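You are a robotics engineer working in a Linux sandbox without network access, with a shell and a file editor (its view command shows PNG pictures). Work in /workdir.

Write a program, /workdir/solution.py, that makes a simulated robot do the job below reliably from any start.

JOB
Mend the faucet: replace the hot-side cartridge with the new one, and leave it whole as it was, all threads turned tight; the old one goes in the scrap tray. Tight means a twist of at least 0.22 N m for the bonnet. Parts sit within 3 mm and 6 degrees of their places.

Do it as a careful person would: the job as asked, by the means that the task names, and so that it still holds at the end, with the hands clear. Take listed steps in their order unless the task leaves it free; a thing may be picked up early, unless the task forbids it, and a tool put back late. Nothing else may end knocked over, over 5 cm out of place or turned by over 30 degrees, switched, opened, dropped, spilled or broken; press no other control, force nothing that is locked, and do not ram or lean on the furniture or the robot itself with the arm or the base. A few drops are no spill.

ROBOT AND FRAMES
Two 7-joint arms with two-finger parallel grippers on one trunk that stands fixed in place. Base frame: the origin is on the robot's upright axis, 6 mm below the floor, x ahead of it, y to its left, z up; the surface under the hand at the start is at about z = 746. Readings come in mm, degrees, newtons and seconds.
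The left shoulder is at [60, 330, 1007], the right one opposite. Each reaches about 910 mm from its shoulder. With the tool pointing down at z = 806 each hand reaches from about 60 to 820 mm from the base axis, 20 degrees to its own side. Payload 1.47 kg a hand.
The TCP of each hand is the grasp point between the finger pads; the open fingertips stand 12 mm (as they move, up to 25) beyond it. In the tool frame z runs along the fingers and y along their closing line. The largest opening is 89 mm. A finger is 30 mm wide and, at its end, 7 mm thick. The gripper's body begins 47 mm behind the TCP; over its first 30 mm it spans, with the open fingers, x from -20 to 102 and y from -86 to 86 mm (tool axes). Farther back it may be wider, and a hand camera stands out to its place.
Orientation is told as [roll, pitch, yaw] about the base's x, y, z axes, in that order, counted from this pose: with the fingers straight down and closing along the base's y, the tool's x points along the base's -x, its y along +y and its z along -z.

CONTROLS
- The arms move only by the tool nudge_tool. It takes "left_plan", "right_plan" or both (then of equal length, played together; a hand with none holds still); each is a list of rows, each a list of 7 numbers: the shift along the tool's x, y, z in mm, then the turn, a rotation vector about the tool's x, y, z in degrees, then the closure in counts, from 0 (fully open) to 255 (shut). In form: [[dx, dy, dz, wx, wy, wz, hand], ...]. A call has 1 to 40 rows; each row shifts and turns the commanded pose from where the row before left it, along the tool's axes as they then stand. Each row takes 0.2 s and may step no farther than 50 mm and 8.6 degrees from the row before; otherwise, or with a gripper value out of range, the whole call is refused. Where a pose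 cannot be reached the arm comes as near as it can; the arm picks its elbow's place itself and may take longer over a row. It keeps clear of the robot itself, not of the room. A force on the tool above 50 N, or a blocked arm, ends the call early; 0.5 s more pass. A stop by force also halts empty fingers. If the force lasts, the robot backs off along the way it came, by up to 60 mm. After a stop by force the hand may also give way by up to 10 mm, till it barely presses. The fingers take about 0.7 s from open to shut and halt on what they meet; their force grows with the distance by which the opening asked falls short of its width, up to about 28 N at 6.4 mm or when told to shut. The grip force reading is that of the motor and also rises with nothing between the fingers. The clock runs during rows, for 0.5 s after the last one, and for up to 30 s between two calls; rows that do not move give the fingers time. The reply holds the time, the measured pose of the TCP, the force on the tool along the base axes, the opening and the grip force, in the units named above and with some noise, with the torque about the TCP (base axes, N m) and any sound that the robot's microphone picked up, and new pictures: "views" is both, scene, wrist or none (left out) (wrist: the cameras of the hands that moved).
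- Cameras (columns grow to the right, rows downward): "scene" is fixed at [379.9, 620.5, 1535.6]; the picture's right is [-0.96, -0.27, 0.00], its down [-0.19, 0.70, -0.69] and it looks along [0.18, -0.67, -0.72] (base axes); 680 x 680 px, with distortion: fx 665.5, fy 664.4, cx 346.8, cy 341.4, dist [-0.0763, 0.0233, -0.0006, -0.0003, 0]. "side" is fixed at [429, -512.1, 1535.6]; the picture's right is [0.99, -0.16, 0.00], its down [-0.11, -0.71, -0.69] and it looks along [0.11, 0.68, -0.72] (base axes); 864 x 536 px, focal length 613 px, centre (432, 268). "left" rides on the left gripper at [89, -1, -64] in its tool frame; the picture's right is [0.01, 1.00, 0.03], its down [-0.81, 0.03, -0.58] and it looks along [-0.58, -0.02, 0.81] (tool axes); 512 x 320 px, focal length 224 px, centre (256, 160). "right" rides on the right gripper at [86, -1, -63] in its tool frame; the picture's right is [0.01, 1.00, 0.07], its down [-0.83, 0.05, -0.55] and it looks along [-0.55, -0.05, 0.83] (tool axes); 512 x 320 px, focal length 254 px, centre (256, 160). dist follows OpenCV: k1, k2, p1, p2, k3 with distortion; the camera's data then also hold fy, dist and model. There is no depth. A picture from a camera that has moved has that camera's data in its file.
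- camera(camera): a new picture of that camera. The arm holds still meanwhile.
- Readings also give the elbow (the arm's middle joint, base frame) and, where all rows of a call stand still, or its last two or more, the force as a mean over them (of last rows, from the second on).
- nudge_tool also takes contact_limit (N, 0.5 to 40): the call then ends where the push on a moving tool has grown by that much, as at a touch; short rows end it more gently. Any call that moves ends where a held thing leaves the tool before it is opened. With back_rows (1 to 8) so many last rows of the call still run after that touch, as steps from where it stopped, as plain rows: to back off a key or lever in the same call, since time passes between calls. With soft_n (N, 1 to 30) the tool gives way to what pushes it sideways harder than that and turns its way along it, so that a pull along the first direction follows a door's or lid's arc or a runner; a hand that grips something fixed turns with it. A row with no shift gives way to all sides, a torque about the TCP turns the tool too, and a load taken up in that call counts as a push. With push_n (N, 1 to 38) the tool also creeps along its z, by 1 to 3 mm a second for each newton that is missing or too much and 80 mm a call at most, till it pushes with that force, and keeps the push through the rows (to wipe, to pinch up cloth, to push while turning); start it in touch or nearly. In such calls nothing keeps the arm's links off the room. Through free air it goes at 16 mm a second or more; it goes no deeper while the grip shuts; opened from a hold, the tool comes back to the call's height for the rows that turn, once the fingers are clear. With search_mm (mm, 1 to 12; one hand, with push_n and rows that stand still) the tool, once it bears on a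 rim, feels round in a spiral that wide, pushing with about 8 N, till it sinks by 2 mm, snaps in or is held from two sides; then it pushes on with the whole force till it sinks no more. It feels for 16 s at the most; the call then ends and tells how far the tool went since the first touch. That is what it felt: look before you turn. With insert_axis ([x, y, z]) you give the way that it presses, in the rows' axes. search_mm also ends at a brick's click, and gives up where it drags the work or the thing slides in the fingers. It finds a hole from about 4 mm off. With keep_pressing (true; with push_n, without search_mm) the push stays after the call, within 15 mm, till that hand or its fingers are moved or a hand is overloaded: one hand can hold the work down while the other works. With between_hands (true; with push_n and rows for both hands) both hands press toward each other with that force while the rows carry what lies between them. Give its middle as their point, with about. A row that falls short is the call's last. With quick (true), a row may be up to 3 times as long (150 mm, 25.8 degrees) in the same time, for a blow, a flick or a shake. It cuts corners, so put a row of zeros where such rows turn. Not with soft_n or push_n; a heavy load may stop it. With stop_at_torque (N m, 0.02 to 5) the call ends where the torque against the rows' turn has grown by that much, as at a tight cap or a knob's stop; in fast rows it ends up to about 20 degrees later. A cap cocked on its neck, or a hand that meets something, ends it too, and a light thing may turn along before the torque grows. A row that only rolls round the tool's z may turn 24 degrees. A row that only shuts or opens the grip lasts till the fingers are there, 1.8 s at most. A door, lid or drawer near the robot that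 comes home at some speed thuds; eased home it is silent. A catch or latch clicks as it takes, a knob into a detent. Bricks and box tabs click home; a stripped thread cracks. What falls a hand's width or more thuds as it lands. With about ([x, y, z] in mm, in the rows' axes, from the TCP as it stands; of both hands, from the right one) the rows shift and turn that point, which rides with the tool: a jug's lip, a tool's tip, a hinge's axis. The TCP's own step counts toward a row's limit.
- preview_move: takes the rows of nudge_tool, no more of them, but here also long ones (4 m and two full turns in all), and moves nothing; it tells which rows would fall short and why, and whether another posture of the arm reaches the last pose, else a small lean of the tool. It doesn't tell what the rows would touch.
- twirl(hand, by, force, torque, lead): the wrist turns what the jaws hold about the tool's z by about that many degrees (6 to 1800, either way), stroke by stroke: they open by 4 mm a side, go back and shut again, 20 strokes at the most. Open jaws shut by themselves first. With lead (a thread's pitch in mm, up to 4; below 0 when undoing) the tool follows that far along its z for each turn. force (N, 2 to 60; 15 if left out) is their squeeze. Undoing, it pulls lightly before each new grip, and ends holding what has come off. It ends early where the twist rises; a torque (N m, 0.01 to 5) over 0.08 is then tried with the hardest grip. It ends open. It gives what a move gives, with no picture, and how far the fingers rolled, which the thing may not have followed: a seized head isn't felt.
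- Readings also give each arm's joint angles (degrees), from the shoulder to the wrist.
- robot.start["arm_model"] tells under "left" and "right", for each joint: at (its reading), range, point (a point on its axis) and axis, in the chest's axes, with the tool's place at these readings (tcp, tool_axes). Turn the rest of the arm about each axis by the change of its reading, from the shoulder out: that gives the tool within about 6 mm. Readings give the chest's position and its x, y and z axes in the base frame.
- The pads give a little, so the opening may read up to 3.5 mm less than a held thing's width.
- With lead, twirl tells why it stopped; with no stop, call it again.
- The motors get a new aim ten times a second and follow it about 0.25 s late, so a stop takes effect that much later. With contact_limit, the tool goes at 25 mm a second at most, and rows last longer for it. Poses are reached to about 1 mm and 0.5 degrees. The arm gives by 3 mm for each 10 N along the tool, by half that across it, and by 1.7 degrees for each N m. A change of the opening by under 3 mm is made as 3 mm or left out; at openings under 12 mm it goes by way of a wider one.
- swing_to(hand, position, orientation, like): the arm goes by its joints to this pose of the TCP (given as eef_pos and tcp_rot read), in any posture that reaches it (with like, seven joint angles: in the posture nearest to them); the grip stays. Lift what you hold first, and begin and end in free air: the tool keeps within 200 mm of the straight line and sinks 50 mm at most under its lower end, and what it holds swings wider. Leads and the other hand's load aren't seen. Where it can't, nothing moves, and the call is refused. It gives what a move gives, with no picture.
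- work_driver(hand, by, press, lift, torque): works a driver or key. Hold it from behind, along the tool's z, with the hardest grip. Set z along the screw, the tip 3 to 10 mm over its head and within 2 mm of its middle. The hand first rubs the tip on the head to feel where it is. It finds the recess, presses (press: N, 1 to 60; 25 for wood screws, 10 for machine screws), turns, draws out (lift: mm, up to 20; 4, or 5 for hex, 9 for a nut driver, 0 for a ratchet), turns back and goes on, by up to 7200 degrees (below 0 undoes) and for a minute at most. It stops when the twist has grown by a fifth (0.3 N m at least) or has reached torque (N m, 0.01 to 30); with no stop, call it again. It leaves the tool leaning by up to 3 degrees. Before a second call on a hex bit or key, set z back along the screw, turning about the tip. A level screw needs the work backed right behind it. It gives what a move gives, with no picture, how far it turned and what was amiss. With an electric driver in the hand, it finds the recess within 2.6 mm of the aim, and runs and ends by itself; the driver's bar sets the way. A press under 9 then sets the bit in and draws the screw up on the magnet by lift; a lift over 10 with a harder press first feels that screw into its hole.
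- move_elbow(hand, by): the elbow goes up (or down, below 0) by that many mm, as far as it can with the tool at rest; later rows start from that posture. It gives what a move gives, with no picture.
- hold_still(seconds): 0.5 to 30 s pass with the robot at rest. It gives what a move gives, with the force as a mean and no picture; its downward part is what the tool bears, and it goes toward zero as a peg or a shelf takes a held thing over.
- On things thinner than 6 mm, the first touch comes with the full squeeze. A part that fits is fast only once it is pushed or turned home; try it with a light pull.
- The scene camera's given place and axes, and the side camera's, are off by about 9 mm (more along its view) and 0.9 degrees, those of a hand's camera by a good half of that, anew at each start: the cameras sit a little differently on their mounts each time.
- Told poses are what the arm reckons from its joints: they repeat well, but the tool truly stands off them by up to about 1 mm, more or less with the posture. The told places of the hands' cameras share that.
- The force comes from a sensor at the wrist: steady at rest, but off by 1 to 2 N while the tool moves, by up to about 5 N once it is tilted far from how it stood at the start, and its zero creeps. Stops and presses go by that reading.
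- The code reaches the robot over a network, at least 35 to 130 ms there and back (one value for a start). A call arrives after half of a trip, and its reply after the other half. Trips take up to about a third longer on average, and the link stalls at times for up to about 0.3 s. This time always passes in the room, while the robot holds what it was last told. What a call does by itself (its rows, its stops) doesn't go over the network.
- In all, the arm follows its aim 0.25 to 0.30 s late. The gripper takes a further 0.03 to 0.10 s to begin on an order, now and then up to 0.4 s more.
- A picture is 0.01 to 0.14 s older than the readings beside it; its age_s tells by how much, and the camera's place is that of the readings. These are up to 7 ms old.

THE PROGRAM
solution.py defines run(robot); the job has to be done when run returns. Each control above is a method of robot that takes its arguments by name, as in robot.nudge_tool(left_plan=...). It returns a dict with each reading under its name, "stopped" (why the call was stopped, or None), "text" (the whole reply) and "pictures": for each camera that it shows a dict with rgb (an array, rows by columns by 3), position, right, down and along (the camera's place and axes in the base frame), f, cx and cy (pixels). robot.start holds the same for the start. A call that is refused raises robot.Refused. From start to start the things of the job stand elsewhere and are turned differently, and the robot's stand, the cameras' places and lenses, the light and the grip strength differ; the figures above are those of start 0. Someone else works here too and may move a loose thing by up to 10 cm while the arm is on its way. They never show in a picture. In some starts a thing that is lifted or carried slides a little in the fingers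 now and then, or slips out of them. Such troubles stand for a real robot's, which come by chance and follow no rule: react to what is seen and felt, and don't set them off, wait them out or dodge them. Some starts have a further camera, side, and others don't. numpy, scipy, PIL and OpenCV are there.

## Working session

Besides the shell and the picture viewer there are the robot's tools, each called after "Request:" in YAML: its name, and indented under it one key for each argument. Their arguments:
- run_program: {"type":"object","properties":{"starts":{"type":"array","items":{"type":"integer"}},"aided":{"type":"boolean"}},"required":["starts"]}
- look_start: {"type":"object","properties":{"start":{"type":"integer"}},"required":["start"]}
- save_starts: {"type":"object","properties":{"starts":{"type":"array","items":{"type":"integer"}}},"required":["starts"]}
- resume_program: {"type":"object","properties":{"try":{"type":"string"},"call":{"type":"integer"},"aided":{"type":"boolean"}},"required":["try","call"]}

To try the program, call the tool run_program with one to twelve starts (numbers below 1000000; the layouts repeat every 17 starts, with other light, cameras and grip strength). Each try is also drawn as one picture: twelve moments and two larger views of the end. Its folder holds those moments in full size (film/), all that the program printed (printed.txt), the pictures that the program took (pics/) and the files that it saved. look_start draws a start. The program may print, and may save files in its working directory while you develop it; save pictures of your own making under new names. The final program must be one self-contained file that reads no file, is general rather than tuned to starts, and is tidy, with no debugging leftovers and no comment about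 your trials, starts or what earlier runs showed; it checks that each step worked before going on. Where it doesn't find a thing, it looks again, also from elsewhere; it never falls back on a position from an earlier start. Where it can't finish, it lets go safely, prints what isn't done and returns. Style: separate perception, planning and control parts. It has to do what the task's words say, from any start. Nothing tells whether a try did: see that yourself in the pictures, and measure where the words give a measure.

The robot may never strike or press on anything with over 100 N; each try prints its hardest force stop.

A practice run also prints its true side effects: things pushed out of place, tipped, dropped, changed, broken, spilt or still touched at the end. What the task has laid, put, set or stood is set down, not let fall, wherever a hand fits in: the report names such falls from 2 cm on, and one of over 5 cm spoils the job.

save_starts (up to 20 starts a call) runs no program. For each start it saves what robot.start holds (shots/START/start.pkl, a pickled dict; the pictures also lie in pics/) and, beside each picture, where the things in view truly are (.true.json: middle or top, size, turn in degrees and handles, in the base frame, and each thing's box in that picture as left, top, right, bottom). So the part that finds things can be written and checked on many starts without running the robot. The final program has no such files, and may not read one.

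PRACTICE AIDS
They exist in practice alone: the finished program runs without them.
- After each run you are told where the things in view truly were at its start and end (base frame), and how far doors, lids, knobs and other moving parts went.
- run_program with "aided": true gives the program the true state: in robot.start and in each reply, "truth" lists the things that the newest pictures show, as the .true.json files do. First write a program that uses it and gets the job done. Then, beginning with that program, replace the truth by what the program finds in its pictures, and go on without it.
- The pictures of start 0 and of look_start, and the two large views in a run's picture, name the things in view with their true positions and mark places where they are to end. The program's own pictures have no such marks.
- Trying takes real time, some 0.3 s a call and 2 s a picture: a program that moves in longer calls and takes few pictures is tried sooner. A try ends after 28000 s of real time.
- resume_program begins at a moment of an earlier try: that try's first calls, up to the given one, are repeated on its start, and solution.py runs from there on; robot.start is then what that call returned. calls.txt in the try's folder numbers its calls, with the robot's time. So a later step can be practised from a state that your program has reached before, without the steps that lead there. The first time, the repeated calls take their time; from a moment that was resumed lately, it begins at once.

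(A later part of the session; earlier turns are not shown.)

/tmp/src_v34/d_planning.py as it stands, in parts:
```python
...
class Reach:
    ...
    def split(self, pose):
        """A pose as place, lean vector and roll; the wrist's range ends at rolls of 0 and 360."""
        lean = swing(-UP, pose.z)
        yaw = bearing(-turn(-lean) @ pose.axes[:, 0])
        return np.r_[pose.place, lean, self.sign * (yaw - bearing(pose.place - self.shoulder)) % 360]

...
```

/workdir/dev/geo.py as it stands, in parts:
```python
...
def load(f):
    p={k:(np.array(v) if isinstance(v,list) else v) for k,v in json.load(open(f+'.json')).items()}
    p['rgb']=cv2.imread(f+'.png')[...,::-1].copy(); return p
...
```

```bash
cd /workdir && python - <<'EOF'
import glob,json,numpy as np,cv2,os
fs=sorted(glob.glob('runs/057_start2002/pics/*_[lr]*.json'),key=lambda f:int(os.path.basename(f).split('_')[0]))
print(len(fs),[int(os.path.basename(f).split('_')[0]) for f in fs])
T=np.array([560,-170,760.])
tiles=[]
for f in fs:
    n=int(os.path.basename(f).split('_')[0]); j=json.load(open(f))
    d=T-np.array(j['position']); z=d@j['along']
    u=j['cx']+j['f']*(d@j['right'])/z; v=j['cy']+j['f']*(d@j['down'])/z
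    if n>=82 and 0<z<300 and 60<u<450 and 40<v<260:
        im=cv2.imread(f.replace('.json','.png')); r=int(j['f']*90/z)
        M=np.array([[150/r,0,150-u*150/r],[0,150/r,150-v*150/r]])
        t=cv2.warpAffine(im,M,(300,300),flags=cv2.INTER_CUBIC); cv2.putText(t,str(n),(3,18),0,0.6,(255,0,0),2); tiles.append(t)
print(len(tiles))
idx=np.unique(np.linspace(0,len(tiles)-1,16).astype(int)); tiles=[tiles[i] for i in idx]
while len(tiles)%4: tiles.append(tiles[0]*0)
cv2.imwrite('my/m.png',np.vstack([np.hstack(tiles[i:i+4]) for i in range(0,len(tiles),4)]))
EOF
```

```text
436 [0, 0, 8, 11, 14, 17, 19, 22, 25, 28, 30, 33, 35, 46, 49, 52, 54, 62, 66, 82, 86, 96, 105, 107, 110, 112, 114, 117, 119, 121, 124, 126, 128, 130, 135, 137, 139, 141, 143, 146, 148, 150, 152, 154, 158, 161, 163, 168, 170, 172, 175, 177, 179, 181, 183, 185, 190, 192, 196, 198, 201, 203, 206, 208, 210, 212, 215, 217, 219, 221, 223, 225, 228, 230, 232, 235, 237, 240, 242, 244, 246, 248, 250, 252, 255, 257, 261, 263, 267, 269, 275, 278, 280, 282, 284, 286, 289, 291, 293, 295, 297, 301, 303, 307, 310, 312, 314, 316, 318, 320, 323, 325, 327, 329, 331, 335, 337, 342, 344, 347, 349, 351, 353, 355, 357, 360, 362, 364, 367, 369, 371, 373, 375, 378, 380, 382, 384, 388, 390, 394, 396, 402, 405, 407, 409, 412, 414, 416, 418, 421, 423, 425, 427, 429, 431, 433, 435, 437, 439, 441, 444, 446, 448, 450, 452, 454, 456, 458, 460, 462, 464, 466, 471, 473, 476, 478, 480, 482, 484, 486, 488, 490, 493, 496, 498, 500, 502, 504, 506, 508, 510, 512, 514, 516, 521, 523, 527, 529, 534, 537, 539, 541, 543, 546, 548, 550, 552, 554, 556, 558, 560, 562, 564, 566, 568, 570, 572, 575, 578, 580, 582, 584, 586, 588, 590, 592, 594, 596, 598, 602, 604, 608, 610, 617, 621, 628, 630, 632, 634, 636, 638, 641, 643, 645, 647, 649, 651, 653, 655,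 657, 662, 666, 668, 670, 673, 677, 679, 681, 683, 685, 687, 689, 691, 693, 697, 699, 701, 703, 705, 710, 712, 714, 716, 720, 722, 724, 726, 731, 734, 736, 738, 740, 742, 744, 746, 748, 753, 755, 757, 759, 763, 765, 767, 769, 771, 773, 775, 777, 779, 781, 783, 785, 787, 790, 792, 794, 796, 798, 800, 802, 804, 806, 810, 812, 821, 823, 825, 827, 830, 832, 834, 836, 838, 840, 842, 844, 846, 848, 850, 854, 856, 858, 860, 862, 864, 866, 868, 871, 873, 875, 877, 879, 881, 883, 885, 887, 891, 893, 895, 897, 901, 903, 905, 907, 911, 913, 919, 922, 929, 931, 933, 935, 937, 939, 941, 943, 945, 947, 949, 951, 953, 955, 957, 959, 961, 963, 965, 967, 970, 972, 974, 978, 982, 984, 987, 989, 992, 994, 996, 998, 1000, 1002, 1006, 1008, 1010, 1012, 1017, 1019, 1021, 1023, 1025, 1027, 1029, 1031, 1033, 1035, 1039, 1043, 1045, 1047, 1049, 1051, 1053, 1055, 1059, 1061, 1064, 1066, 1071, 1073, 1075, 1077, 1079, 1082, 1084, 1086, 1088, 1090, 1092, 1094, 1096, 1098, 1102, 1104, 1108, 1110]
88
```

View /workdir/my/m.png

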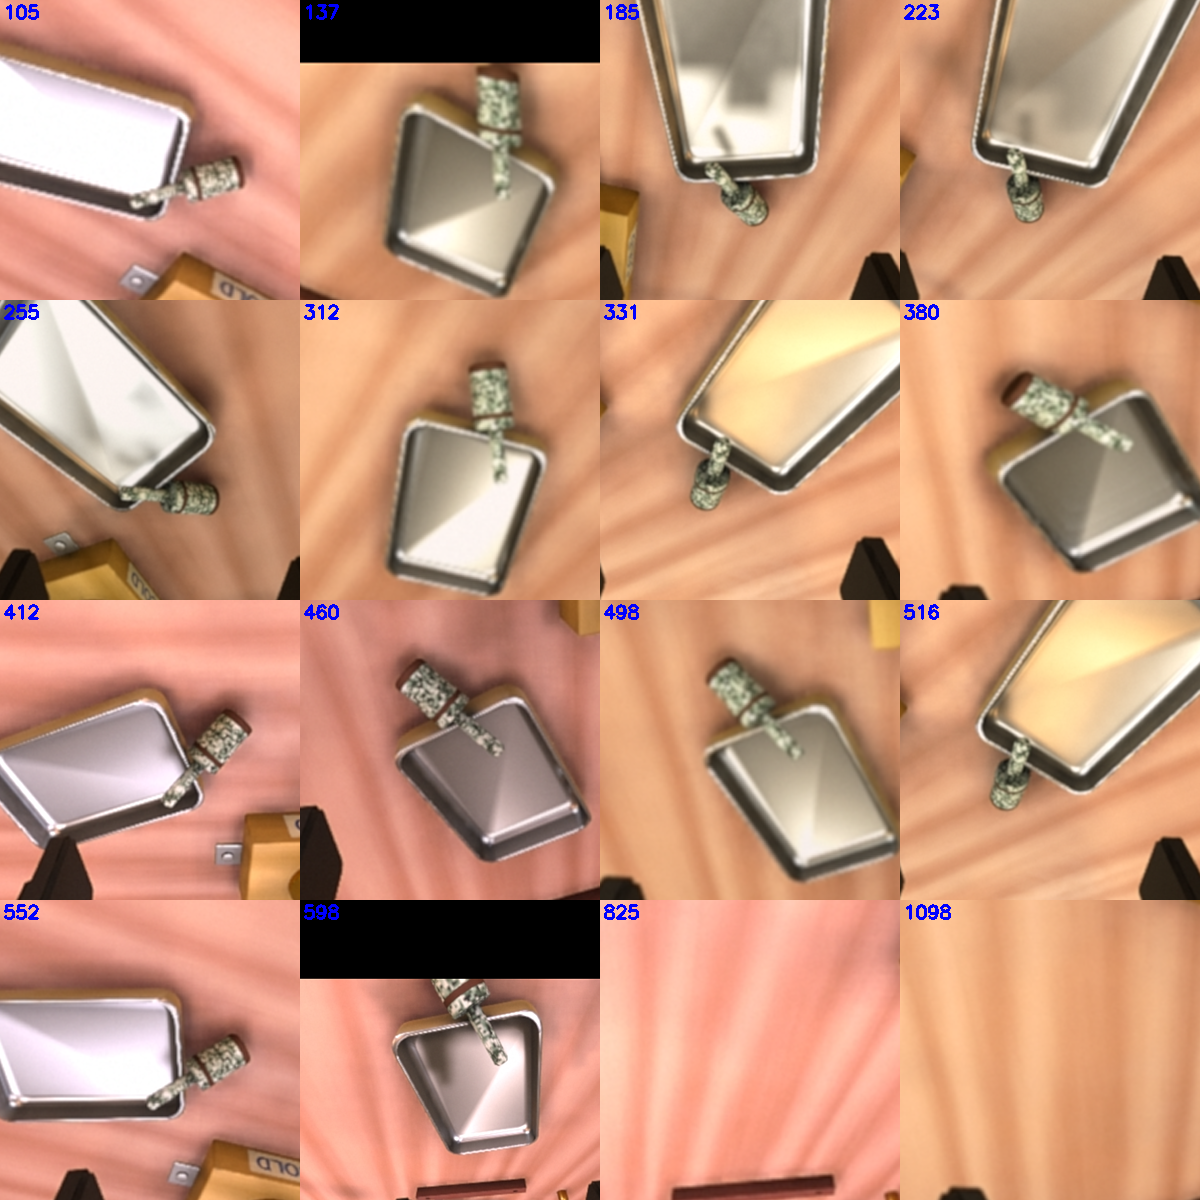

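```bash
cd /workdir && python - <<'EOF'
import glob,json,numpy as np,cv2,os
tiles=[]
for n in (617,621,662,666,668,670,673,677,679):
    f=glob.glob(f'runs/057_start2002/pics/{n}_*.png')[0]; im=cv2.imread(f); cv2.putText(im,str(n),(3,18),0,0.6,(255,0,0),2); tiles.append(cv2.resize(im,(420,262)))
cv2.imwrite('my/m2.png',np.vstack([np.hstack(tiles[i:i+3]) for i in range(0,9,3)]))
EOF
cat src/b_models.py
```

```text
# ======================================================================================
# Models of the things. They are given for a faucet whose handles are 200 mm apart; the
# true size is measured.
# ======================================================================================

BENCH_Z = 746.0
HANDLE_SPACING = 200.0
CAP_HEIGHT = 170.0
CAP_RADIUS = 6.3
HANDLE_SEAT = 142.8
BONNET_SEAT = 103.0
THREAD_START = 108.7
CARTRIDGE_SEAT = 91.7
SOCKET_TOP = 115.3
STEM_TOP = 158.7
BLOCK_HALF = np.array([44.0, 157.0])
BLOCK_HEIGHT = 24.0
TRAY_HEIGHT = 22.0
TRAY_FLOOR = 4.0
LEAFLET_WIDTH = 420.0
LEAFLET_HEIGHT = 275.0
LEAFLET_SLOPE = 0.5
THREAD_PITCH = 2.2


def line(start, end, spacing):
    start, end = np.array(start, float), np.array(end, float)
    return np.linspace(start, end, int(np.linalg.norm((end - start)[:3]) / spacing) + 2)


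class Lathe:
    """A solid of revolution. Profile rows: height, radius, whether that ring shows as a line."""

    def __init__(self, profile, scale, frame=None):
        profile = np.array(profile, float)
        self.z, self.r = profile[:, :2].T * scale
        self.marked = profile[:, 2] > 0
        self.frame = frame or Pose(np.zeros(3))
        counts = (6 + 2.4 * self.r).astype(int)
        self.ring = np.repeat(np.arange(len(counts)), counts)
        self.out = level(np.concatenate([np.arange(n) * 360 / n for n in counts]))
        self.rings = self.out * self.r[self.ring, None] + UP * self.z[self.ring, None]

    def contains(self, points):
        local = self.frame.local(points)
        limit = np.interp(local[..., 2], self.z, self.r, left=0, right=0)
        return np.hypot(local[..., 0], local[..., 1]) < limit - 0.25

    def contour(self, eye):
        """Points and tangents of the outline and of the marked rings, as seen from eye."""
        eye = self.frame.local(eye)
        dz = np.diff(np.r_[self.z[0], self.z, self.z[-1]])
        dr = np.diff(np.r_[0, self.r, 0])
        sight = eye - self.rings
        radial = np.sum(sight * self.out, axis=1)
        below, above = (dz[i] * radial - dr[i] * sight[:, 2] > 0 for i in (self.ring, self.ring + 1))
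        shown = (below != above) | (self.marked[self.ring] & below)
        points, tangents = [self.rings[shown]], [self.out[shown][:, [1, 0, 2]] * [-1, 1, 0]]
        for z, r, rise, flare in zip(self.z, self.r, dz[1:-1], dr[1:-1]):
            cosine = (r + flare * (eye[2] - z) / max(rise, 1e-6)) / max(np.hypot(*eye[:2]), 1e-6)
            if rise < 1.5 or abs(cosine) >= 1:
                continue
            count = int(np.hypot(rise, flare) / 2.5) + 1
            share = (np.arange(count)[:, None] + 0.5) / count
            for out in level(bearing(eye) + np.degrees(np.arccos(cosine)) * np.array([-1, 1])):
                points.append(out * (r + share * flare) + UP * (z + share * rise))
                tangents.append(np.tile(unit(out * flare + UP * rise), (count, 1)))
        return self.frame.apply(np.vstack(points)), np.vstack(tangents) @ self.frame.axes.T


class Shape:
    """A turned part. Its frame stands at the middle of its foot, z along its axis.

    It looks the same again after a turn by period.
    """

    def __init__(self, lathes, period=1):
        self.lathes, self.period = lathes, period
        self.points = np.vstack([lathe.frame.apply(lathe.rings) for lathe in lathes])
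        self.height = self.points[:, 2].max()
        self.middle = UP * self.height / 2
        self.box = np.array([[self.points.min(axis=0), self.points.max(axis=0)]])

    def contour(self, eye):
        points, tangents = map(np.vstack, zip(*(lathe.contour(eye) for lathe in self.lathes)))
        probes = points[:, None] + unit(eye - points)[:, None] * np.geomspace(1, 55, 18)[:, None]
        hidden = np.any([lathe.contains(probes) for lathe in self.lathes], axis=(0, 2))
        return points[~hidden], tangents[~hidden]


class Rim:
    """A tray, known by its rim and the edge of its floor. Its frame lies on the bench, under its middle."""

    def __init__(self, length, width):
        self.half, self.period = np.array([length, width]) / 2, 180
        self.middle = UP * TRAY_HEIGHT
        x, y = self.half
        sides = [line([9 - x, s * y, 0], [x - 9, s * y, 0], 3) for s in (-1, 1)]
        sides += [line([s * x, 9 - y, 0], [s * x, y - 9, 0], 2) for s in (-1, 1)]
        foot = np.vstack(sides)
        self.rim, self.floor_edge = foot + self.middle, foot * [1 - 4.5 / x, 1 - 4.5 / y, 0] + UP * 5
        self.tangents = np.vstack([np.tile(unit(s[1] - s[0]), (len(s), 1)) for s in sides])
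        self.points = np.vstack([self.rim, foot])

    def contour(self, eye):
        sight = eye - self.floor_edge
        shown = self.surrounds(self.floor_edge + sight * (self.rim - self.floor_edge)[:, 2:] / sight[:, 2:], 4)
        return np.vstack([self.rim, self.floor_edge[shown]]), np.vstack([self.tangents, self.tangents[shown]])

    def surrounds(self, points, margin=0.0):
        return np.all(np.abs(points[..., :2]) < self.half - margin, axis=-1)


def resting(shape, axes, middle, floor):
    """The pose in which a shape, turned so, rests on a floor with its middle over a point."""
    place = middle - axes @ shape.middle
    return Pose(at_height(place, floor - (shape.points @ axes[2]).min()), axes)


@dataclass
class Pinch:
    """A spot at which a part can be taken, in the part's frame, and the ways to come at it.

    Turned by each of the yaws, the pads close along y on the point. The tool may lean about that line,
    while the fingertips keep above the height of the shoulder.
    """
    point: np.ndarray
    width: float
    yaws: range
    leans: tuple = (*range(-32, 33, 8), 45, 60)
    shoulder: float = 0.0


@dataclass(eq=False)
class Thing:
    """Something that can be moved, and the pose in which it was last seen or left.

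    rests lists the (tilt, spin) pairs in which it can lie. The pinches are in order of choice;
    the spare ones serve when it has fallen over.
    lift is how far a part has to rise to be well clear of its seat. tint is 1 if it has to look
    like brass and -1 if it has to look grey; sure is the score from which a match is believed.
    sizes lists the shapes to choose from for a thing whose size does not go with the faucet's.
    """
    name: str
    shape: object
    rests: tuple = ((0, 0),)
    pinches: tuple = ()
    spare_pinches: tuple = ()
    lift: float = 50.0
    tint: int = 0
    sure: float = 0.3
    slides_out: bool = False
    sizes: tuple = ()
    pose: Pose = None
    seat: Pose = None
    mounted: bool = False

    @property
    def middle(self):
        return self.pose.apply(self.shape.middle)

    @property
    def foot(self):
        """The height of its lowest point."""
        return self.pose.apply(self.shape.points)[:, 2].min()

    @property
    def balls(self):
        points = self.pose.apply(self.shape.points[::2])
        return np.c_[points, np.full(len(points), 2.0)]

    def attitudes(self):
        """The ways in which it can be turned while at rest."""
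        return [attitude(heading, tilt, spin) for tilt, spin in self.rests
                for heading in (range(0, 360, 15) if tilt % 180 else range(0, self.shape.period, 10))]


def cartridge(name, scale, tint):
    body = Lathe([(0, 10.6, 1), (14, 10.7, 0), (26, 10.8, 1), (28.9, 10.8, 1), (34, 10.6, 1), (34, 4, 1),
                  (50, 4, 0), (66, 4, 0), (67, 3, 0)], scale)
    stem = Pinch(UP * (34 * scale + 30), 8 * scale, range(0, 180, 15), shoulder=34 * scale + 3)
    stem_end = Pinch(UP * (67 * scale + 10), 8 * scale, range(0, 180, 4), tuple(range(-35, 36, 2)))
    waist = Pinch(UP * 23 * scale, 21.5 * scale, range(1))
    return Thing(name, Shape([body]), ((0, 0), (90, 0)), (stem, stem_end), (waist,),
                 tint=tint, slides_out=True)


def bonnet(scale):
    body = Lathe([(0, 16, 1), (0, 21, 1), (19, 21, 0), (24.5, 20, 1), (29.5, 10.3, 1), (35.2, 8.7, 1),
                  (35.2, 4.6, 1)], scale)
    wall = Pinch(UP * 12 * scale, 41 * scale, range(0, 180, 15))
    rests = (0, 0), (90, 0), (137, 0), (180, 0)
    return Thing("bonnet", Shape([body]), rests, (wall,), (wall,), lift=85)


def handle(scale):
    hub = Lathe([(0, 4.5, 1), (0, 9.8, 1), (5, 9.6, 0), (14, 7.2, 0), (22, 10.6, 0), (23.5, 10.6, 1),
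                 (26.6, 8.6, 0), (27.2, CAP_RADIUS, 1)], scale)
    spoke = [(6, 3.7, 0), (19.5, 3.1, 0), (21.8, 5.3, 0), (26, 5.4, 0), (28.5, 3, 0)]
    spokes = [Lathe(spoke, scale, Pose(UP * 18 * scale, attitude(yaw, 90))) for yaw in range(0, 360, 90)]
    opposite = Pinch(UP * 18 * scale, 56 * scale, range(0, 180, 90))
    adjacent = Pinch(np.array([17, 0, 18]) * scale, 45 * scale, range(45, 360, 90))
    rests = (0, 0), (39, 0), (42, 22), (51, 45), (42, 68), (180, 0)
    pinches = opposite, adjacent
    return Thing("handle", Shape([hub] + spokes, period=90), rests, pinches, pinches, lift=45)


def scrap_tray():
    sizes = tuple(Rim(length, width) for length in (106, 114, 122, 130) for width in (81, 88, 95))
    return Thing("scrap tray", Rim(118, 88), tint=-1, sure=0.38, sizes=sizes)


class Faucet:
    """The fixed body of the faucet, placed by the caps of its two handles.

    Its frame lies on the bench between the pillars, with x pointing away from the spout.
    """

    def __init__(self, hot, cold):
        self.hot, self.cold = self.caps = np.array([hot, cold])
        self.scale = apart(hot, cold) / HANDLE_SPACING
        self.bench = (hot[2] + cold[2]) / 2 - CAP_HEIGHT * self.scale
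        self.yaw = bearing(hot - cold) % 180 - 90
        self.frame = Pose(at_height((hot + cold) / 2, self.bench), turn(UP * self.yaw))
        self.block_top = self.bench + BLOCK_HEIGHT * self.scale
        cold_y = 100 * np.sign(self.frame.local(cold)[1])
        chains = [[(0, -100, 85, 10), (0, 100, 85, 10)], [(0, 0, 85, 19), (0, 0, 116, 17)],
                  [(0, 0, 113, 10), (-42, 0, 117, 10), (-86, 0, 138, 10), (-112, 0, 141, 11),
                   (-136, 0, 126, 11), (-140, 0, 102, 13)],
                  [(0, cold_y, 112, 22), (0, cold_y, 122, 22), (0, cold_y, 140, 11), (0, cold_y, 164, 12)],
                  [(-24, cold_y, 161, 6), (24, cold_y, 161, 6)],
                  [(0, cold_y - 24, 161, 6), (0, cold_y + 24, 161, 6)]]
        chains += [[(0, y, 20, 28), (0, y, 45, 15), (0, y, 80, 20), (0, y, 96, 20)] for y in (-100, 100)]
        balls = np.vstack([line(a, b, 5) for chain in chains for a, b in zip(chain, chain[1:])])
        self.balls = np.c_[self.frame.apply(balls[:, :3] * self.scale), balls[:, 3] * self.scale]
        ring = np.c_[BLOCK_HALF * [(1, 1), (1, -1), (-1, -1), (-1, 1), (1, 1)], np.full(5, BLOCK_HEIGHT)]
        edge = self.frame.apply(np.vstack([line(a, b, 6) for a, b in zip(ring, ring[1:])]) * self.scale)
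        self.block_edge = np.c_[edge, np.zeros(len(edge))]

    def on_axis(self, height):
        """The point on the hot side's axis at a height of the model."""
        return at_height(self.hot, self.bench + height * self.scale)

    def detours(self, start, end):
        """Points by which to go from one place to another: none, then ever wider round the spout."""
        (x0, y0), (x1, y1) = self.frame.local(np.array([start[:3], end[:3]]))[:, :2]
        front = -150 * self.scale
        points = self.frame.apply([(min(x0, front), y0, 0), (front - 90, 0, 0), (min(x1, front), y1, 0)])
        return [points[choice] for choice in ([], [0], [2], [0, 1], [1, 2], [0, 1, 2])]

    def off_block(self, points):
        """How far points lie outside the block's footprint."""
        return (np.abs(self.frame.local(points)[..., :2]) - BLOCK_HALF * self.scale).max(axis=-1)


def fingertip(opening):
    """How far the fingertips stand beyond the TCP."""
    return 24.5 - 12.5 * (max(opening, 0) / 89) ** 2.3


def finger_boxes(opening):
    """Boxes (low corner, high corner) in the tool frame that hold the fingers and their links."""
    tip, gap = fingertip(opening), opening / 2
    one = np.array([[(-15, gap, tip - 12), (15, gap + 7, tip)],
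                    [(-15, gap, tip - 50), (15, gap + 14, tip - 10)],
                    [(-15, gap - 2, tip - 65), (15, gap + 28, tip - 42)],
                    [(-8, 0.5 * gap, tip - 100), (8, 52 + 0.8 * gap, tip - 60)]])
    return np.vstack([one, np.sort(one * [1, -1, 1], axis=1)])


BODY_BOXES = np.array([[(-28, -52, -85), (28, 52, -47)],
                       [(-33, -52, -120), (33, 52, -85)],
                       [(-39, -53, -200), (39, 53, -120)],
                       [(-60, -46, -124), (-30, 46, -81)],
                       [(70, -20, -104), (118, 20, -55)],
                       [(30, -8, -130), (85, 8, -82)],
                       [(-55, -55, -300), (55, 55, -195)]], float)


def corners(boxes):
    choice = np.indices((2, 2, 2)).reshape(3, -1).T
    return np.where(choice, boxes[:, 1:], boxes[:, :1])


class Room:
    """What stands on the bench: it hides things from the cameras and is in the hands' way."""

    def __init__(self, faucet, leaflet, things):
        self.faucet, self.leaflet = faucet, leaflet
        self.trays = [thing for thing in things if isinstance(thing.shape, Rim)]
        self.levels = faucet.bench, faucet.bench + TRAY_FLOOR, faucet.block_top
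        self.balls = np.vstack([faucet.balls] + [thing.balls for thing in things])
        self.solids = np.vstack([self.balls, faucet.block_edge])

    def floor(self, points):
        """The level under some points: the bench, the tray's floor or the faucet's block."""
        in_tray = np.any([tray.shape.surrounds(tray.pose.local(points)) for tray in self.trays], axis=0)
        return np.take(self.levels, np.where(self.faucet.off_block(points) < 0, 2, in_tray))

    def gap(self, pose, boxes):
        """The least distance from some boxes to the faucet, the things and the leaflet."""
        local = pose.local(self.solids[:, :3])[:, None]
        outside = np.maximum(np.maximum(boxes[:, 0] - local, local - boxes[:, 1]), 0)
        x, _, z = self.leaflet.local(pose.apply(corners(boxes))).T
        return min((np.linalg.norm(outside, axis=2) - self.solids[:, 3:]).min(),
                   np.maximum(0.9 * (LEAFLET_SLOPE * z - x), z - LEAFLET_HEIGHT).min())

    def off_floor(self, pose, boxes, least):
        points = pose.apply(corners(boxes))
        return np.all(points[..., 2] > self.floor(points) + least)

    def clearance(self, pose, opening, hold=None):
        """The gap around a hand and what it holds; zero where the hand would meet the floor."""
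        fingers = finger_boxes(opening)
        if not (self.off_floor(pose, fingers, 0.5) and self.off_floor(pose, BODY_BOXES, 4)):
            return 0.0
        gap = self.gap(pose, np.vstack([fingers, BODY_BOXES]))
        return min(gap, self.gap(pose @ hold.pose, hold.part.shape.box)) if hold else gap
```

```bash
cd /workdir && sed -n 1,110p src/c_perception.py; sed -n 205,280p src/c_perception.py
```

```text
# ======================================================================================
# Perception
# ======================================================================================

EDGE_BINS = 16
BRASS_THRESHOLD = 0.42
NO_BALLS = np.zeros((0, 4))


def sample(image, pixels):
    """Bilinear values of an image at (column, row) positions; zero outside it."""
    flat = np.clip(pixels, -9, 9999).reshape(len(pixels), -1, 2).astype(np.float32)
    return cv2.remap(image, flat, None, cv2.INTER_LINEAR).reshape(pixels.shape[:-1] + image.shape[2:])


class View:
    """A picture with its camera. For a hand camera, tool and opening tell where the fingers are."""

    def __init__(self, picture, tool=None, opening=0.0):
        self.rgb = picture["rgb"]
        self.size = np.array(self.rgb.shape[1::-1])
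        axes = np.array([picture[key] for key in ("right", "down", "along")], float).T
        self.told = self.camera = Pose(np.array(picture["position"], float), axes)
        self.focal = np.array([picture["f"], picture.get("fy", picture["f"])])
        self.centre = np.array([picture["cx"], picture["cy"]]) - 0.5
        self.bend = np.array(picture.get("dist", (0, 0))[:2], float)
        self.tool, self.opening = tool, opening

    def correct(self, mount):
        """Take the camera's error on its mount into account."""
        self.camera = self.told @ mount
        return self

    @cached_property
    def halved(self):
        """The same view with half as many pixels each way."""
        picture = dict(zip(("right", "down", "along"), self.camera.axes.T), position=self.camera.place,
                       **dict(zip(("f", "fy", "cx", "cy"), np.r_[self.focal, self.centre + 1] / 2)),
                       rgb=cv2.pyrDown(self.rgb), dist=self.bend)
        return View(picture, self.tool, self.opening)

    def _stretch(self, flat):
        square = np.minimum(np.sum(flat ** 2, axis=-1, keepdims=True), 2.5)
        return 1 + square * (self.bend[0] + square * self.bend[1])

    def project(self, points):
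        local = self.camera.local(points)
        flat = local[..., :2] / np.maximum(local[..., 2:], 1.0)
        return flat * self._stretch(flat) * self.focal + self.centre

    def ray(self, pixels):
        flat = seen = (np.asarray(pixels) - self.centre) / self.focal
        for _ in range(4):
            flat = seen / self._stretch(flat)
        return unit(np.concatenate([flat, np.ones_like(flat[..., :1])], axis=-1) @ self.camera.axes.T)

    def on_level(self, pixels, z):
        """Where the rays through pixels meet the level z."""
        rays = self.ray(pixels)
        return self.camera.place + rays * (z - self.camera.place[2]) / np.minimum(rays[..., 2:], -1e-3)

    def pixel_size(self, points):
        return np.maximum(self.camera.local(points)[..., 2], 1.0) / self.focal[0]

    @cached_property
    def log(self):
        return np.log(cv2.GaussianBlur(self.rgb.astype(np.float32), (0, 0), 0.7) + 20)

    @cached_property
    def clear(self):
        """One where the picture shows the room, zero where it shows the fingers."""
        mask = np.zeros(self.rgb.shape[:2], np.uint8)
        mask[2:-2, 2:-2] = 1
        if self.tool is not None:
            for box in corners(finger_boxes(self.opening)):
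                outline = cv2.convexHull(self.project(self.tool.apply(box)).astype(np.int32))
                cv2.fillConvexPoly(mask, outline, 0)
        return cv2.erode(mask, np.ones((7, 7), np.uint8)).astype(np.float32)

    def clear_of(self, balls):
        """The same mask with some balls (x, y, z, radius) taken out as well."""
        mask = self.clear.copy()
        sight = unit(balls[:, :3] - self.camera.place)
        side = unit(np.cross(sight, self.camera.axes[:, 1]))
        cosine, sine = level(np.arange(0, 360, 30.0)).T[:2, :, None]
        for ball, a, b in zip(balls, side, np.cross(sight, side)):
            if self.camera.local(ball[:3])[2] > 1.5 * ball[3]:
                outline = self.project(ball[:3] + (ball[3] + 2) * (cosine * a + sine * b))
                cv2.fillConvexPoly(mask, np.round(outline).astype(np.int32), 0)
        return mask

    @cached_property
    def tensor(self):
        """The products xx, xy and yy of the colour gradient."""
        gx, gy = (cv2.Scharr(self.log, cv2.CV_32F, *order) / 32 for order in ((1, 0), (0, 1)))
        return np.dstack([np.sum(a * b, axis=2) for a, b in ((gx, gx), (gx, gy), (gy, gy))])

    @cached_property
    def grain(self):
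        """The squared gradient that noise and the bench's grain stay under."""
        return max(5 * np.median(self.tensor[..., 0] + self.tensor[..., 2]), 0.05 ** 2)

    def edge_match(self, tensor, normals):
        """The gradient across the normals, and from 0 to 1 how much it is like an edge there."""
        x, y = normals[..., 0], normals[..., 1]
        across = np.maximum(tensor[..., 0] * x * x + 2 * tensor[..., 1] * x * y + tensor[..., 2] * y * y, 0)
        total = tensor[..., 0] + tensor[..., 2]
        return np.sqrt(across), np.maximum(3 * across - 2 * total, 0) / (total + self.grain)

    @cached_property
    """The (view, side, pixel) of each cap that some views show."""
    found = [(view, side, cap_pixel(view, side, caps[side])) for view in views for side in sides]
    return [sighting for sighting in found if sighting[2] is not None]


def adjust(sightings, caps, caps_doubt):
    """The caps' places and the camera's mount error that explain some sightings."""
    def unpack(x):
        return caps + x[6:].reshape(2, 3), Pose(x[:3], turn(x[3:6]))

    def misses(x):
        places, mount = unpack(x)
        seen = [(view.correct(mount).project(places[side]) - pixel) * view.pixel_size(places[side]) / 0.25
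                for view, side, pixel in sightings]
        seen = np.arcsinh(np.ravel(seen) / 2) * 2
        return np.r_[seen, x[:3] / 4, x[3:6] / 0.5, x[6:] / caps_doubt, (places[0, 2] - places[1, 2]) / 0.4]

    solution = least_squares(misses, np.zeros(12))
    return *unpack(solution.x), 0.25 * np.sqrt(np.mean(solution.fun[:2 * len(sightings)] ** 2))


# ---- Loose things, found by their contours --------------------------------------------

@dataclass
class Match:
    shape: object
    pose: Pose
    score: float = 0.0

    @property
    def middle(self):
        return self.pose.apply(self.shape.middle)


def scan(view, thing, floor, wanted, balls):
    """The best rough matches in one view for a thing that rests on a floor.

    wanted tells for points whether to search there; what the balls cover is left out.
    """
    tile, pad = 64, 200
    mask = view.clear_of(balls)
    maps = np.pad(view.edge_maps * mask + 0.2 * (1 - mask), ((0, 0), (pad, pad), (pad, pad)),
                  constant_values=0.2)
    busy = cv2.dilate(cv2.blur(view.edge_maps.max(axis=0) * mask, (5, 5)), np.ones((tile, tile), np.uint8))
    shifts = np.mgrid[0:tile, 0:tile].reshape(2, -1).T - tile // 2
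    shifts = shifts[shifts.sum(axis=1) % 2 == 0]
    stride = np.array([1, maps.shape[2]])
    shape, matches = thing.shape, []
    rests = [resting(shape, axes, np.zeros(3), floor) for axes in thing.attitudes()]
    for centre in np.mgrid[tile // 2:view.size[0]:tile, tile // 2:view.size[1]:tile].reshape(2, -1).T:
        tried = shifts[wanted(view.on_level(centre + shifts, floor + 15))]
        if not len(tried) or sample(busy, centre[None])[0] < 0.4:
            continue
        for rest in rests:
            middle = rest.apply(shape.middle)
            _, pixels, normals = view.contour(shape, rest.shifted(view.on_level(centre, middle[2]) - middle))
            if np.abs(pixels - centre).max() > pad - tile:
                continue
            bins = np.round(bearing(normals.T) * EDGE_BINS / 180).astype(int) % EDGE_BINS
            cells = bins * maps[0].size + (np.round(pixels).astype(int) + pad) @ stride
            scores = maps.ravel()[cells[:, None] + tried @ stride].mean(axis=0)
            best = view.on_level(centre + tried[scores.argmax()], middle[2])
            matches.append(Match(shape, rest.shifted(best - middle), scores.max()))
    return distinct(matches, 14, alike=4)


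def distinct(matches, count, alike=1):
    """The best matches, with at most so many alike ones at one spot."""
    kept = []
    for match in sorted(matches, key=lambda m: -m.score):
        if len(kept) < count and sum(apart(match.middle, other.middle) < 25 for other in kept) < alike:
            kept.append(match)
    return kept


def edge_offsets(view, shape, pose, balls, span):
```

View /workdir/my/m2.png

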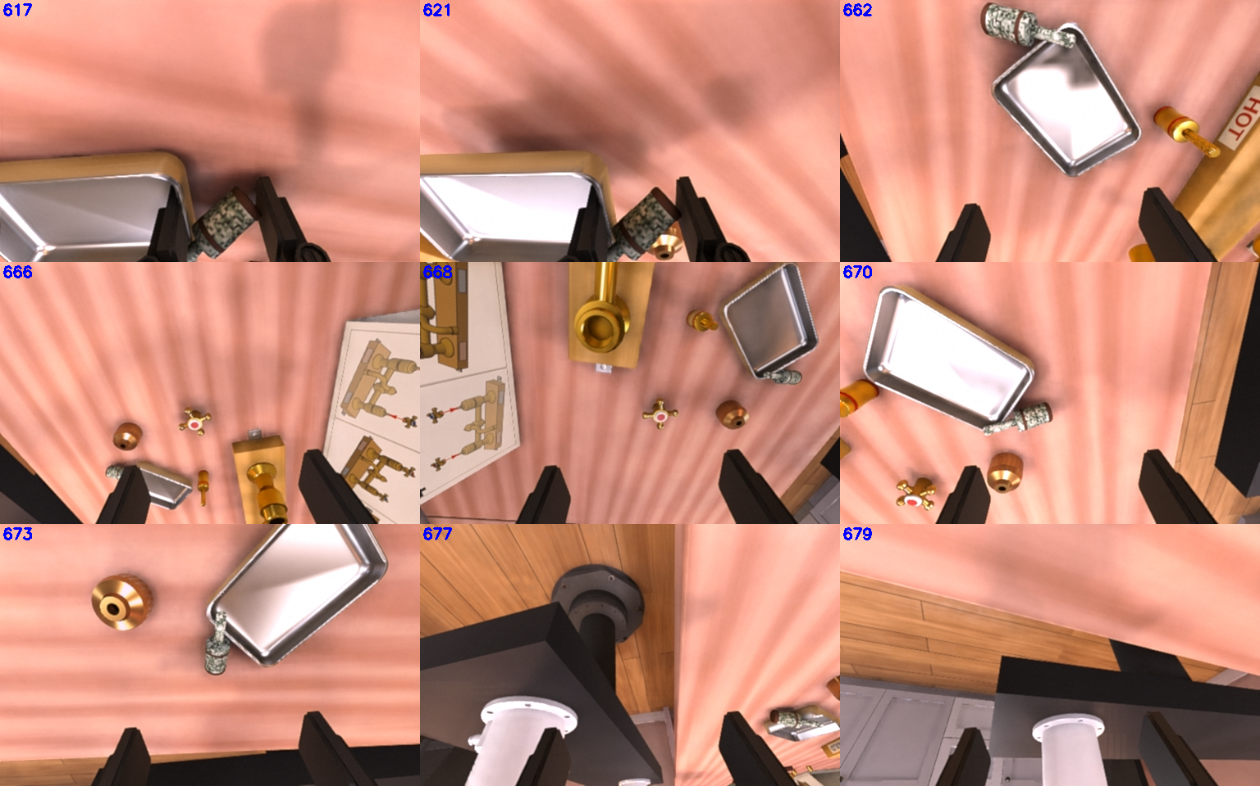

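```bash
cd /workdir && sed -n 168,305p src/d_planning.py; grep -n "def attitude" -A6 src/a_geometry.py; cat dev/off.py; ls dev
```

```text
def holds(part, pinch, slack=GRIP_SLACKS[0]):
    """The ways to take a part by a pinch as it stands or lies, with the fingers opened by some slack."""
    floor = part.foot + pinch.shoulder + 2.5
    for yaw, sign in product(pinch.yaws, (1, -1)):
        turned = part.pose @ Pose(np.zeros(3), turn(UP * yaw))
        point, closing = turned.apply(pinch.point), sign * turned.axes[:, 1]
        slope, slant = abs(closing[2]), turn(swing(level(bearing(closing)), closing))
        for lean in pinch.leans if slope < 0.3 else ():
            axes = slant @ tool_pose(point, bearing(closing) - 90, lean).axes
            tool = pad_on(point, axes, lean, pinch.width, floor + slope * slack / 2)
            if tool:
                yield Hold(part, tool.inverse() @ part.pose, pinch.width, min(pinch.width + slack, FULL_OPENING))


def rough_holds(part):
    """Ways to take a part across any side with the fingertips, good only for moving it into the open."""
    outline, floor = part.pose.apply(part.shape.points), part.foot + 1.5
    for share, yaw, lean, cant in qmc.scale(qmc.Halton(4, scramble=False).random(12000),
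                                            (0.1, 0, -40, -20), (0.95, 360, 88, 20)):
        point = part.pose.apply(UP * share * part.shape.height)
        axes = tool_pose(point, yaw, lean).axes @ turn([cant, 0, 0])
        x, y, z = ((outline - point) @ axes).T
        across = np.r_[-4, 4, y[(np.abs(x - np.clip(lean / 3, -10, 10)) < 21) & (z < 14)]]
        width, middle = np.ptp(across), point + axes[:, 1] * (across.min() + across.max()) / 2
        tool = pad_on(middle, axes, lean, width, floor + abs(cant) / 12, least_share=0.65)
        if tool and width + GRIP_SLACKS[-1] < FULL_OPENING:
            yield Hold(part, tool.inverse() @ part.pose, width, width + GRIP_SLACKS[-1], rough=True)


def way_out(faucet, pose):
    """The direction in which a hand draws back: straight up from the faucet, elsewhere more along itself."""
    return UP if apart(pose.place, faucet.hot) < 20 else unit(0.5 * UP - pose.z)


def hover(faucet, hold, part_pose):
    """From where a hand goes straight to take or leave a part."""
    pose = hold.tool_at(part_pose)
    return pose.shifted(hold.part.lift * way_out(faucet, pose))


def ease(room, reach, hold, part_pose):
    """How well a hand can take or leave a part at a pose; minus infinity where it cannot."""
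    pose, above = hold.tool_at(part_pose), hover(room.faucet, hold, part_pose)
    spare = min(reach.spare(pose), reach.spare(above))
    if spare < 0 or not room.off_floor(pose, finger_boxes(hold.width), 0.5):
        return -np.inf
    passes = [(Pose(place, pose.axes), hold.opening) for place in np.linspace(pose.place, above.place, 4)]
    gap = 25.0
    for hand in passes + [(above, hold.width, hold)]:
        gap = min(gap, room.clearance(*hand))
        if gap < LEAST_GAP:
            return -np.inf
    seen = in_sight(above.apply(CAMERA_PLACE), part_pose.apply(hold.part.shape.points[::20]), room.balls)
    return gap / 10 + min(spare, 50) / 50 + seen.mean() - (180 - pose.tilt) / 20


def best_goal(room, reach, hold, goals):
    """The pose among goals at which a held part is left most easily and with least turning, after its merit."""
    def roll(pose):
        return reach.split(hold.tool_at(pose))[6]

    merits = [(ease(room, reach, hold, goal) - abs(roll(goal) - roll(hold.part.pose)) / 120, goal) for goal in goals]
    return max([(-np.inf, None)] + merits, key=itemgetter(0))


def best_carry(room, reach, candidates, goals):
    """The hold among some candidates and the goal that suit best, or None."""
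    picks = [(ease(room, reach, hold, hold.part.pose), hold) for hold in candidates]
    plans = []
    for merit, hold in sorted(picks, key=itemgetter(0), reverse=True):
        if np.isinf(merit) or len(plans) == 6:
            break
        goal_merit, goal = best_goal(room, reach, hold, goals(hold))
        if goal:
            plans.append((merit + goal_merit, hold, goal))
    return max(plans, key=itemgetter(0))[1:] if plans else None


def plan_carry(room, reach, part, goals):
    """The hold and goal for the first pinch that will do, or None. goals(hold) gives the poses to choose from."""
    may_lean = part.slides_out or not part.mounted
    for pinch, slack in product(part.pinches if part.pose.tilt < 10 else part.spare_pinches, GRIP_SLACKS):
        allowed = [hold for hold in holds(part, pinch, slack) if may_lean or hold.is_straight]
        plan = best_carry(room, reach, allowed, goals)
        if plan:
            return plan
    return None


def plan_rough_carry(room, reach, part, goals):
    return None if part.mounted else best_carry(room, reach, rough_holds(part), goals)


def placings(spots, tilt, hold):
    """Poses in which a held part can be let go on some spots with a given tilt, the fingers level."""
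    leans = {(hold.lean + sign * tilt + 180) % 360 - 180 for sign in (-1, 1) if not hold.rough}
    return [resting(hold.part.shape, tool_pose(spot, yaw, lean).axes @ hold.pose.axes, spot, spot[2])
            for lean in leans if -36 < lean < 66 for spot in spots for yaw in range(0, 360, 20)]


def layings(room, reach, spots, tilt, hold):
    """Poses in which a held part can be laid on its side, turned so that another grip can stand it up."""
    def can_stand_up(pose):
        lying = replace(hold.part, pose=pose)
        return any(np.isfinite(ease(room, reach, regrip, goal))
                   for pinch in lying.spare_pinches for regrip in holds(lying, pinch)
                   if -52 < regrip.lean < 82 and np.isfinite(ease(room, reach, regrip, pose))
                   for goal in placings(spots[:1], 15, regrip))

    return [pose for pose in placings(spots, tilt, hold)
            if np.isfinite(ease(room, reach, hold, pose)) and can_stand_up(pose)]


def shiftings(spots, hold):
    """Poses on some spots in which a held part lies as it lay before, but for a turn about the upright."""
    return [resting(hold.part.shape, turn(UP * yaw) @ hold.part.pose.axes, spot, spot[2])
            for spot in spots for yaw in range(0, 360, 30)]


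def seatings(hold):
    """The poses in which a part, held along its axis, fits its seat: a round one turned any way."""
    seat = hold.part.seat
    yaws = range(0, 360, 20) if hold.part.shape.period == 1 else [0]
    return [Pose(seat.place, turn(UP * yaw) @ seat.axes) for yaw in yaws if hold.is_straight]


def free_spots(room, bare, near):
    """A few bare points of the bench with room around them, as near to a point as possible."""
    spots = []
    for spot in sorted(bare, key=lambda point: apart(point, near)):
        roomy = (apart(room.solids[:, :3], spot) - room.solids[:, 3]).min() > 70
        if roomy and room.leaflet.local(spot)[0] < -120 and all(apart(spot, other) > 70 for other in spots):
            spots.append(spot)
    return spots[:4]


51:def attitude(heading, tilt, spin=0.0):
52-    """The axes of a thing whose own z is tilted toward a heading."""
53-    return turn(UP * heading) @ turn([0, tilt, 0]) @ turn(UP * spin)
54-
55-
56-def swing(source, target):
57-    """The shortest rotation vector that takes one direction to another."""
import sys,glob,pickle,time; sys.path[:0]=['/workdir','/workdir/dev']
import mont,tr
for f in sorted(glob.glob('/workdir/src/*.py')): exec(compile(open(f).read(),f,'exec'))
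np.set_printoptions(suppress=True,precision=2,linewidth=200)
def mkview(r): return View(r['pic'],Pose(*r['pose']),r['w'])
def overlay(v,ms,S=2,box=None,mask=None):
    im=v.rgb[...,::-1].copy()
    if mask is not None: im[mask<.5]=im[mask<.5]//2+np.uint8([90,0,0])
    im=cv2.resize(im,None,fx=S,fy=S,interpolation=cv2.INTER_CUBIC)
    for i,m in enumerate(ms):
        for q in (v.contour(m.shape,m.pose)[1]+.5)*S-.5:
            if abs(q).max()<1e4: cv2.circle(im,tuple((q*16).astype(int)),12,(0,255,0) if i==0 else (255,0,255),-1,cv2.LINE_AA,4)
    if box:
        u=np.clip(v.project(ms[0].middle),0,v.size)*S; u=u.astype(int); w=box*S
        im=cv2.copyMakeBorder(im,w,w,w,w,0)[u[1]:u[1]+2*w,u[0]:u[0]+2*w]
    return im
arm0.py
capdata.py
e1.py
e2.py
e3.py
e4.py
e5.py
e6.py
e7.py
ed.py
geo.py
harness.py
last.py
lib0.py
off.py
probe.py
probe2.py
slips.py
t12.py
t_b.py
t_body.py
t_c1.py
t_cap2.py
t_cap3.py
t_caps.py
t_col.py
t_hand0.py
t_hand1.py
t_hand2.py
t_hand3.py
t_mc.py
t_mc2.py
t_mc3.py
t_one.py
t_plan.py
t_route.py
t_seat.py
t_sup.py
t_sup2.py
t_tray.py
t_x.py
x_rel.py
x_resume.py
```

Request:
save_starts:
  starts: [2002]

```text
shots/2002: start.pkl, pics/000_scene.true.json, pics/000_right.true.json, pics/000_left.true.json, pics/000_side.true.json
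```

```bash
cd /workdir && cat dev/x_resume.py; sed -n 60,84p runs/057_start2002/calls.txt | tr '\n' ';'; sed -n 110,150p src/c_perception.py; grep -n "^[A-Z_]* = " src/d_planning.py
```

```text
def run(robot):
    np.set_printoptions(suppress=True, precision=1)
    link = Link(robot); arm = Arm(link, 'left'); arm.asked = 44
    c = tool_pose([703.7, 164.2, 943], 88.8)
    def tilt():
        return [(t['centre'],t['tilt'],t['yaw']) for t in link.call('camera', camera='left')['truth'] if t['name'] == 'hot cross handle'][0]
    arm.feel(c.shifted([1,0,0])); arm.feel(c.shifted([1,0,-28]), 4, 2); print(tilt())
    arm.set_opening(84)
    arm.slide(arm.pose.shifted(UP * 45)); arm.set_opening(0); arm.slide(c.shifted(UP * 38))
    arm.feel(c.shifted(-UP * 5), 3, stride=1.5)
    def show(): print(round(arm.pose.place[2]-951.6,1), arm.read('force').round(0), link.heard.split(), end=' | ')
    for i in range(30):
        F = arm.read('force')
        if F[2] > 45: break
        arm.shift_aim(at_height(np.clip(c.place - arm.pose.place + F / 2.5, -2, 2), -2.5)); show()
    print(tilt())
    for a in (2, -4, 4, -4, 2):
        if 'snap' in link.heard: break
        arm.play([[0,0,0,0,0,a],[0]*6]); show(); print(tilt())
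    for a in ((3,0),(-6,0),(3,3),(0,-6),(0,3)):
        if 'snap' in link.heard: break
        arm.play([[*a,0,0,0,0],[0]*6]); show(); print(tilt())
60 266.7 s nudge_tool;61 267.5 s nudge_tool;62 267.6 s camera;63 272.1 s nudge_tool;64 277.8 s nudge_tool;65 277.8 s camera;66 281.7 s nudge_tool;67 284.7 s nudge_tool;68 285.8 s nudge_tool;69 290.2 s nudge_tool;70 292.1 s nudge_tool;71 297.5 s nudge_tool;72 300.3 s nudge_tool;73 301.5 s nudge_tool;74 301.6 s camera;75 304.7 s nudge_tool;76 308.9 s nudge_tool;77 310.5 s hold_still;78 311.7 s nudge_tool;79 314.6 s nudge_tool;80 317.9 s nudge_tool;81 319.1 s nudge_tool;82 319.2 s camera;83 325.1 s nudge_tool;84 325.2 s camera;    @cached_property
    def edge_maps(self):
        normals = level(np.arange(EDGE_BINS) * 180 / EDGE_BINS).astype(np.float32)
        return np.array([cv2.GaussianBlur(self.edge_match(self.tensor, n)[1], (0, 0), 1.0) for n in normals])

    def contour(self, shape, pose):
        """A shape's contour: its points, their pixels and their normals in the picture."""
        points, tangents = shape.contour(pose.local(self.camera.place))
        pixels = self.project(pose.apply(points))
        along = unit(self.project(pose.apply(points + 0.1 * tangents)) - pixels)
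        return points, pixels, along[:, ::-1] * [1, -1]

    def sees(self, points, balls):
        """Which points are in the picture and hidden neither by the fingers nor by the balls."""
        return (sample(self.clear, self.project(points)) > 0.5) & in_sight(self.camera.place, points, balls)


def in_sight(eye, points, balls):
    offsets = balls[:, :3] - eye
    along = unit(points - eye) @ offsets.T
    hit = np.sum(offsets ** 2, axis=1) - along ** 2 < balls[:, 3] ** 2
    return ~np.any(hit & (along > 0) & (along < np.linalg.norm(points - eye, axis=1)[:, None]), axis=1)


def peak_offsets(values, weights, offsets):
    """For each row of values, the offset of its weightiest local maximum, and its column."""
    inner = values[:, 1:-1]
    peaks = (inner >= values[:, :-2]) & (inner > values[:, 2:])
    best = np.argmax(np.where(peaks, weights[:, 1:-1], -1), axis=1) + 1
    rows = np.arange(len(values))
    before, top, after = (values[rows, best + step] for step in (-1, 0, 1))
    fraction = np.clip((after - before) / np.maximum(4 * top - 2 * before - 2 * after, 1e-9), -1, 1)
    return offsets[best] + fraction * (offsets[1] - offsets[0]), best


# ---- The handles' caps, and the hand cameras' places ----------------------------------

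HOT, COLD = 0, 1
CAP_TINTS = np.float32([(1, -1.4, 0.4), (-1, 0, 1)])


5:CAMERA_PLACE = np.array([88.0, 0.0, -64.0])
6:FULL_OPENING = 88.8
7:GRIP_SLACKS = 26.0, 10.0
8:LEAST_GAP = 3.0
```

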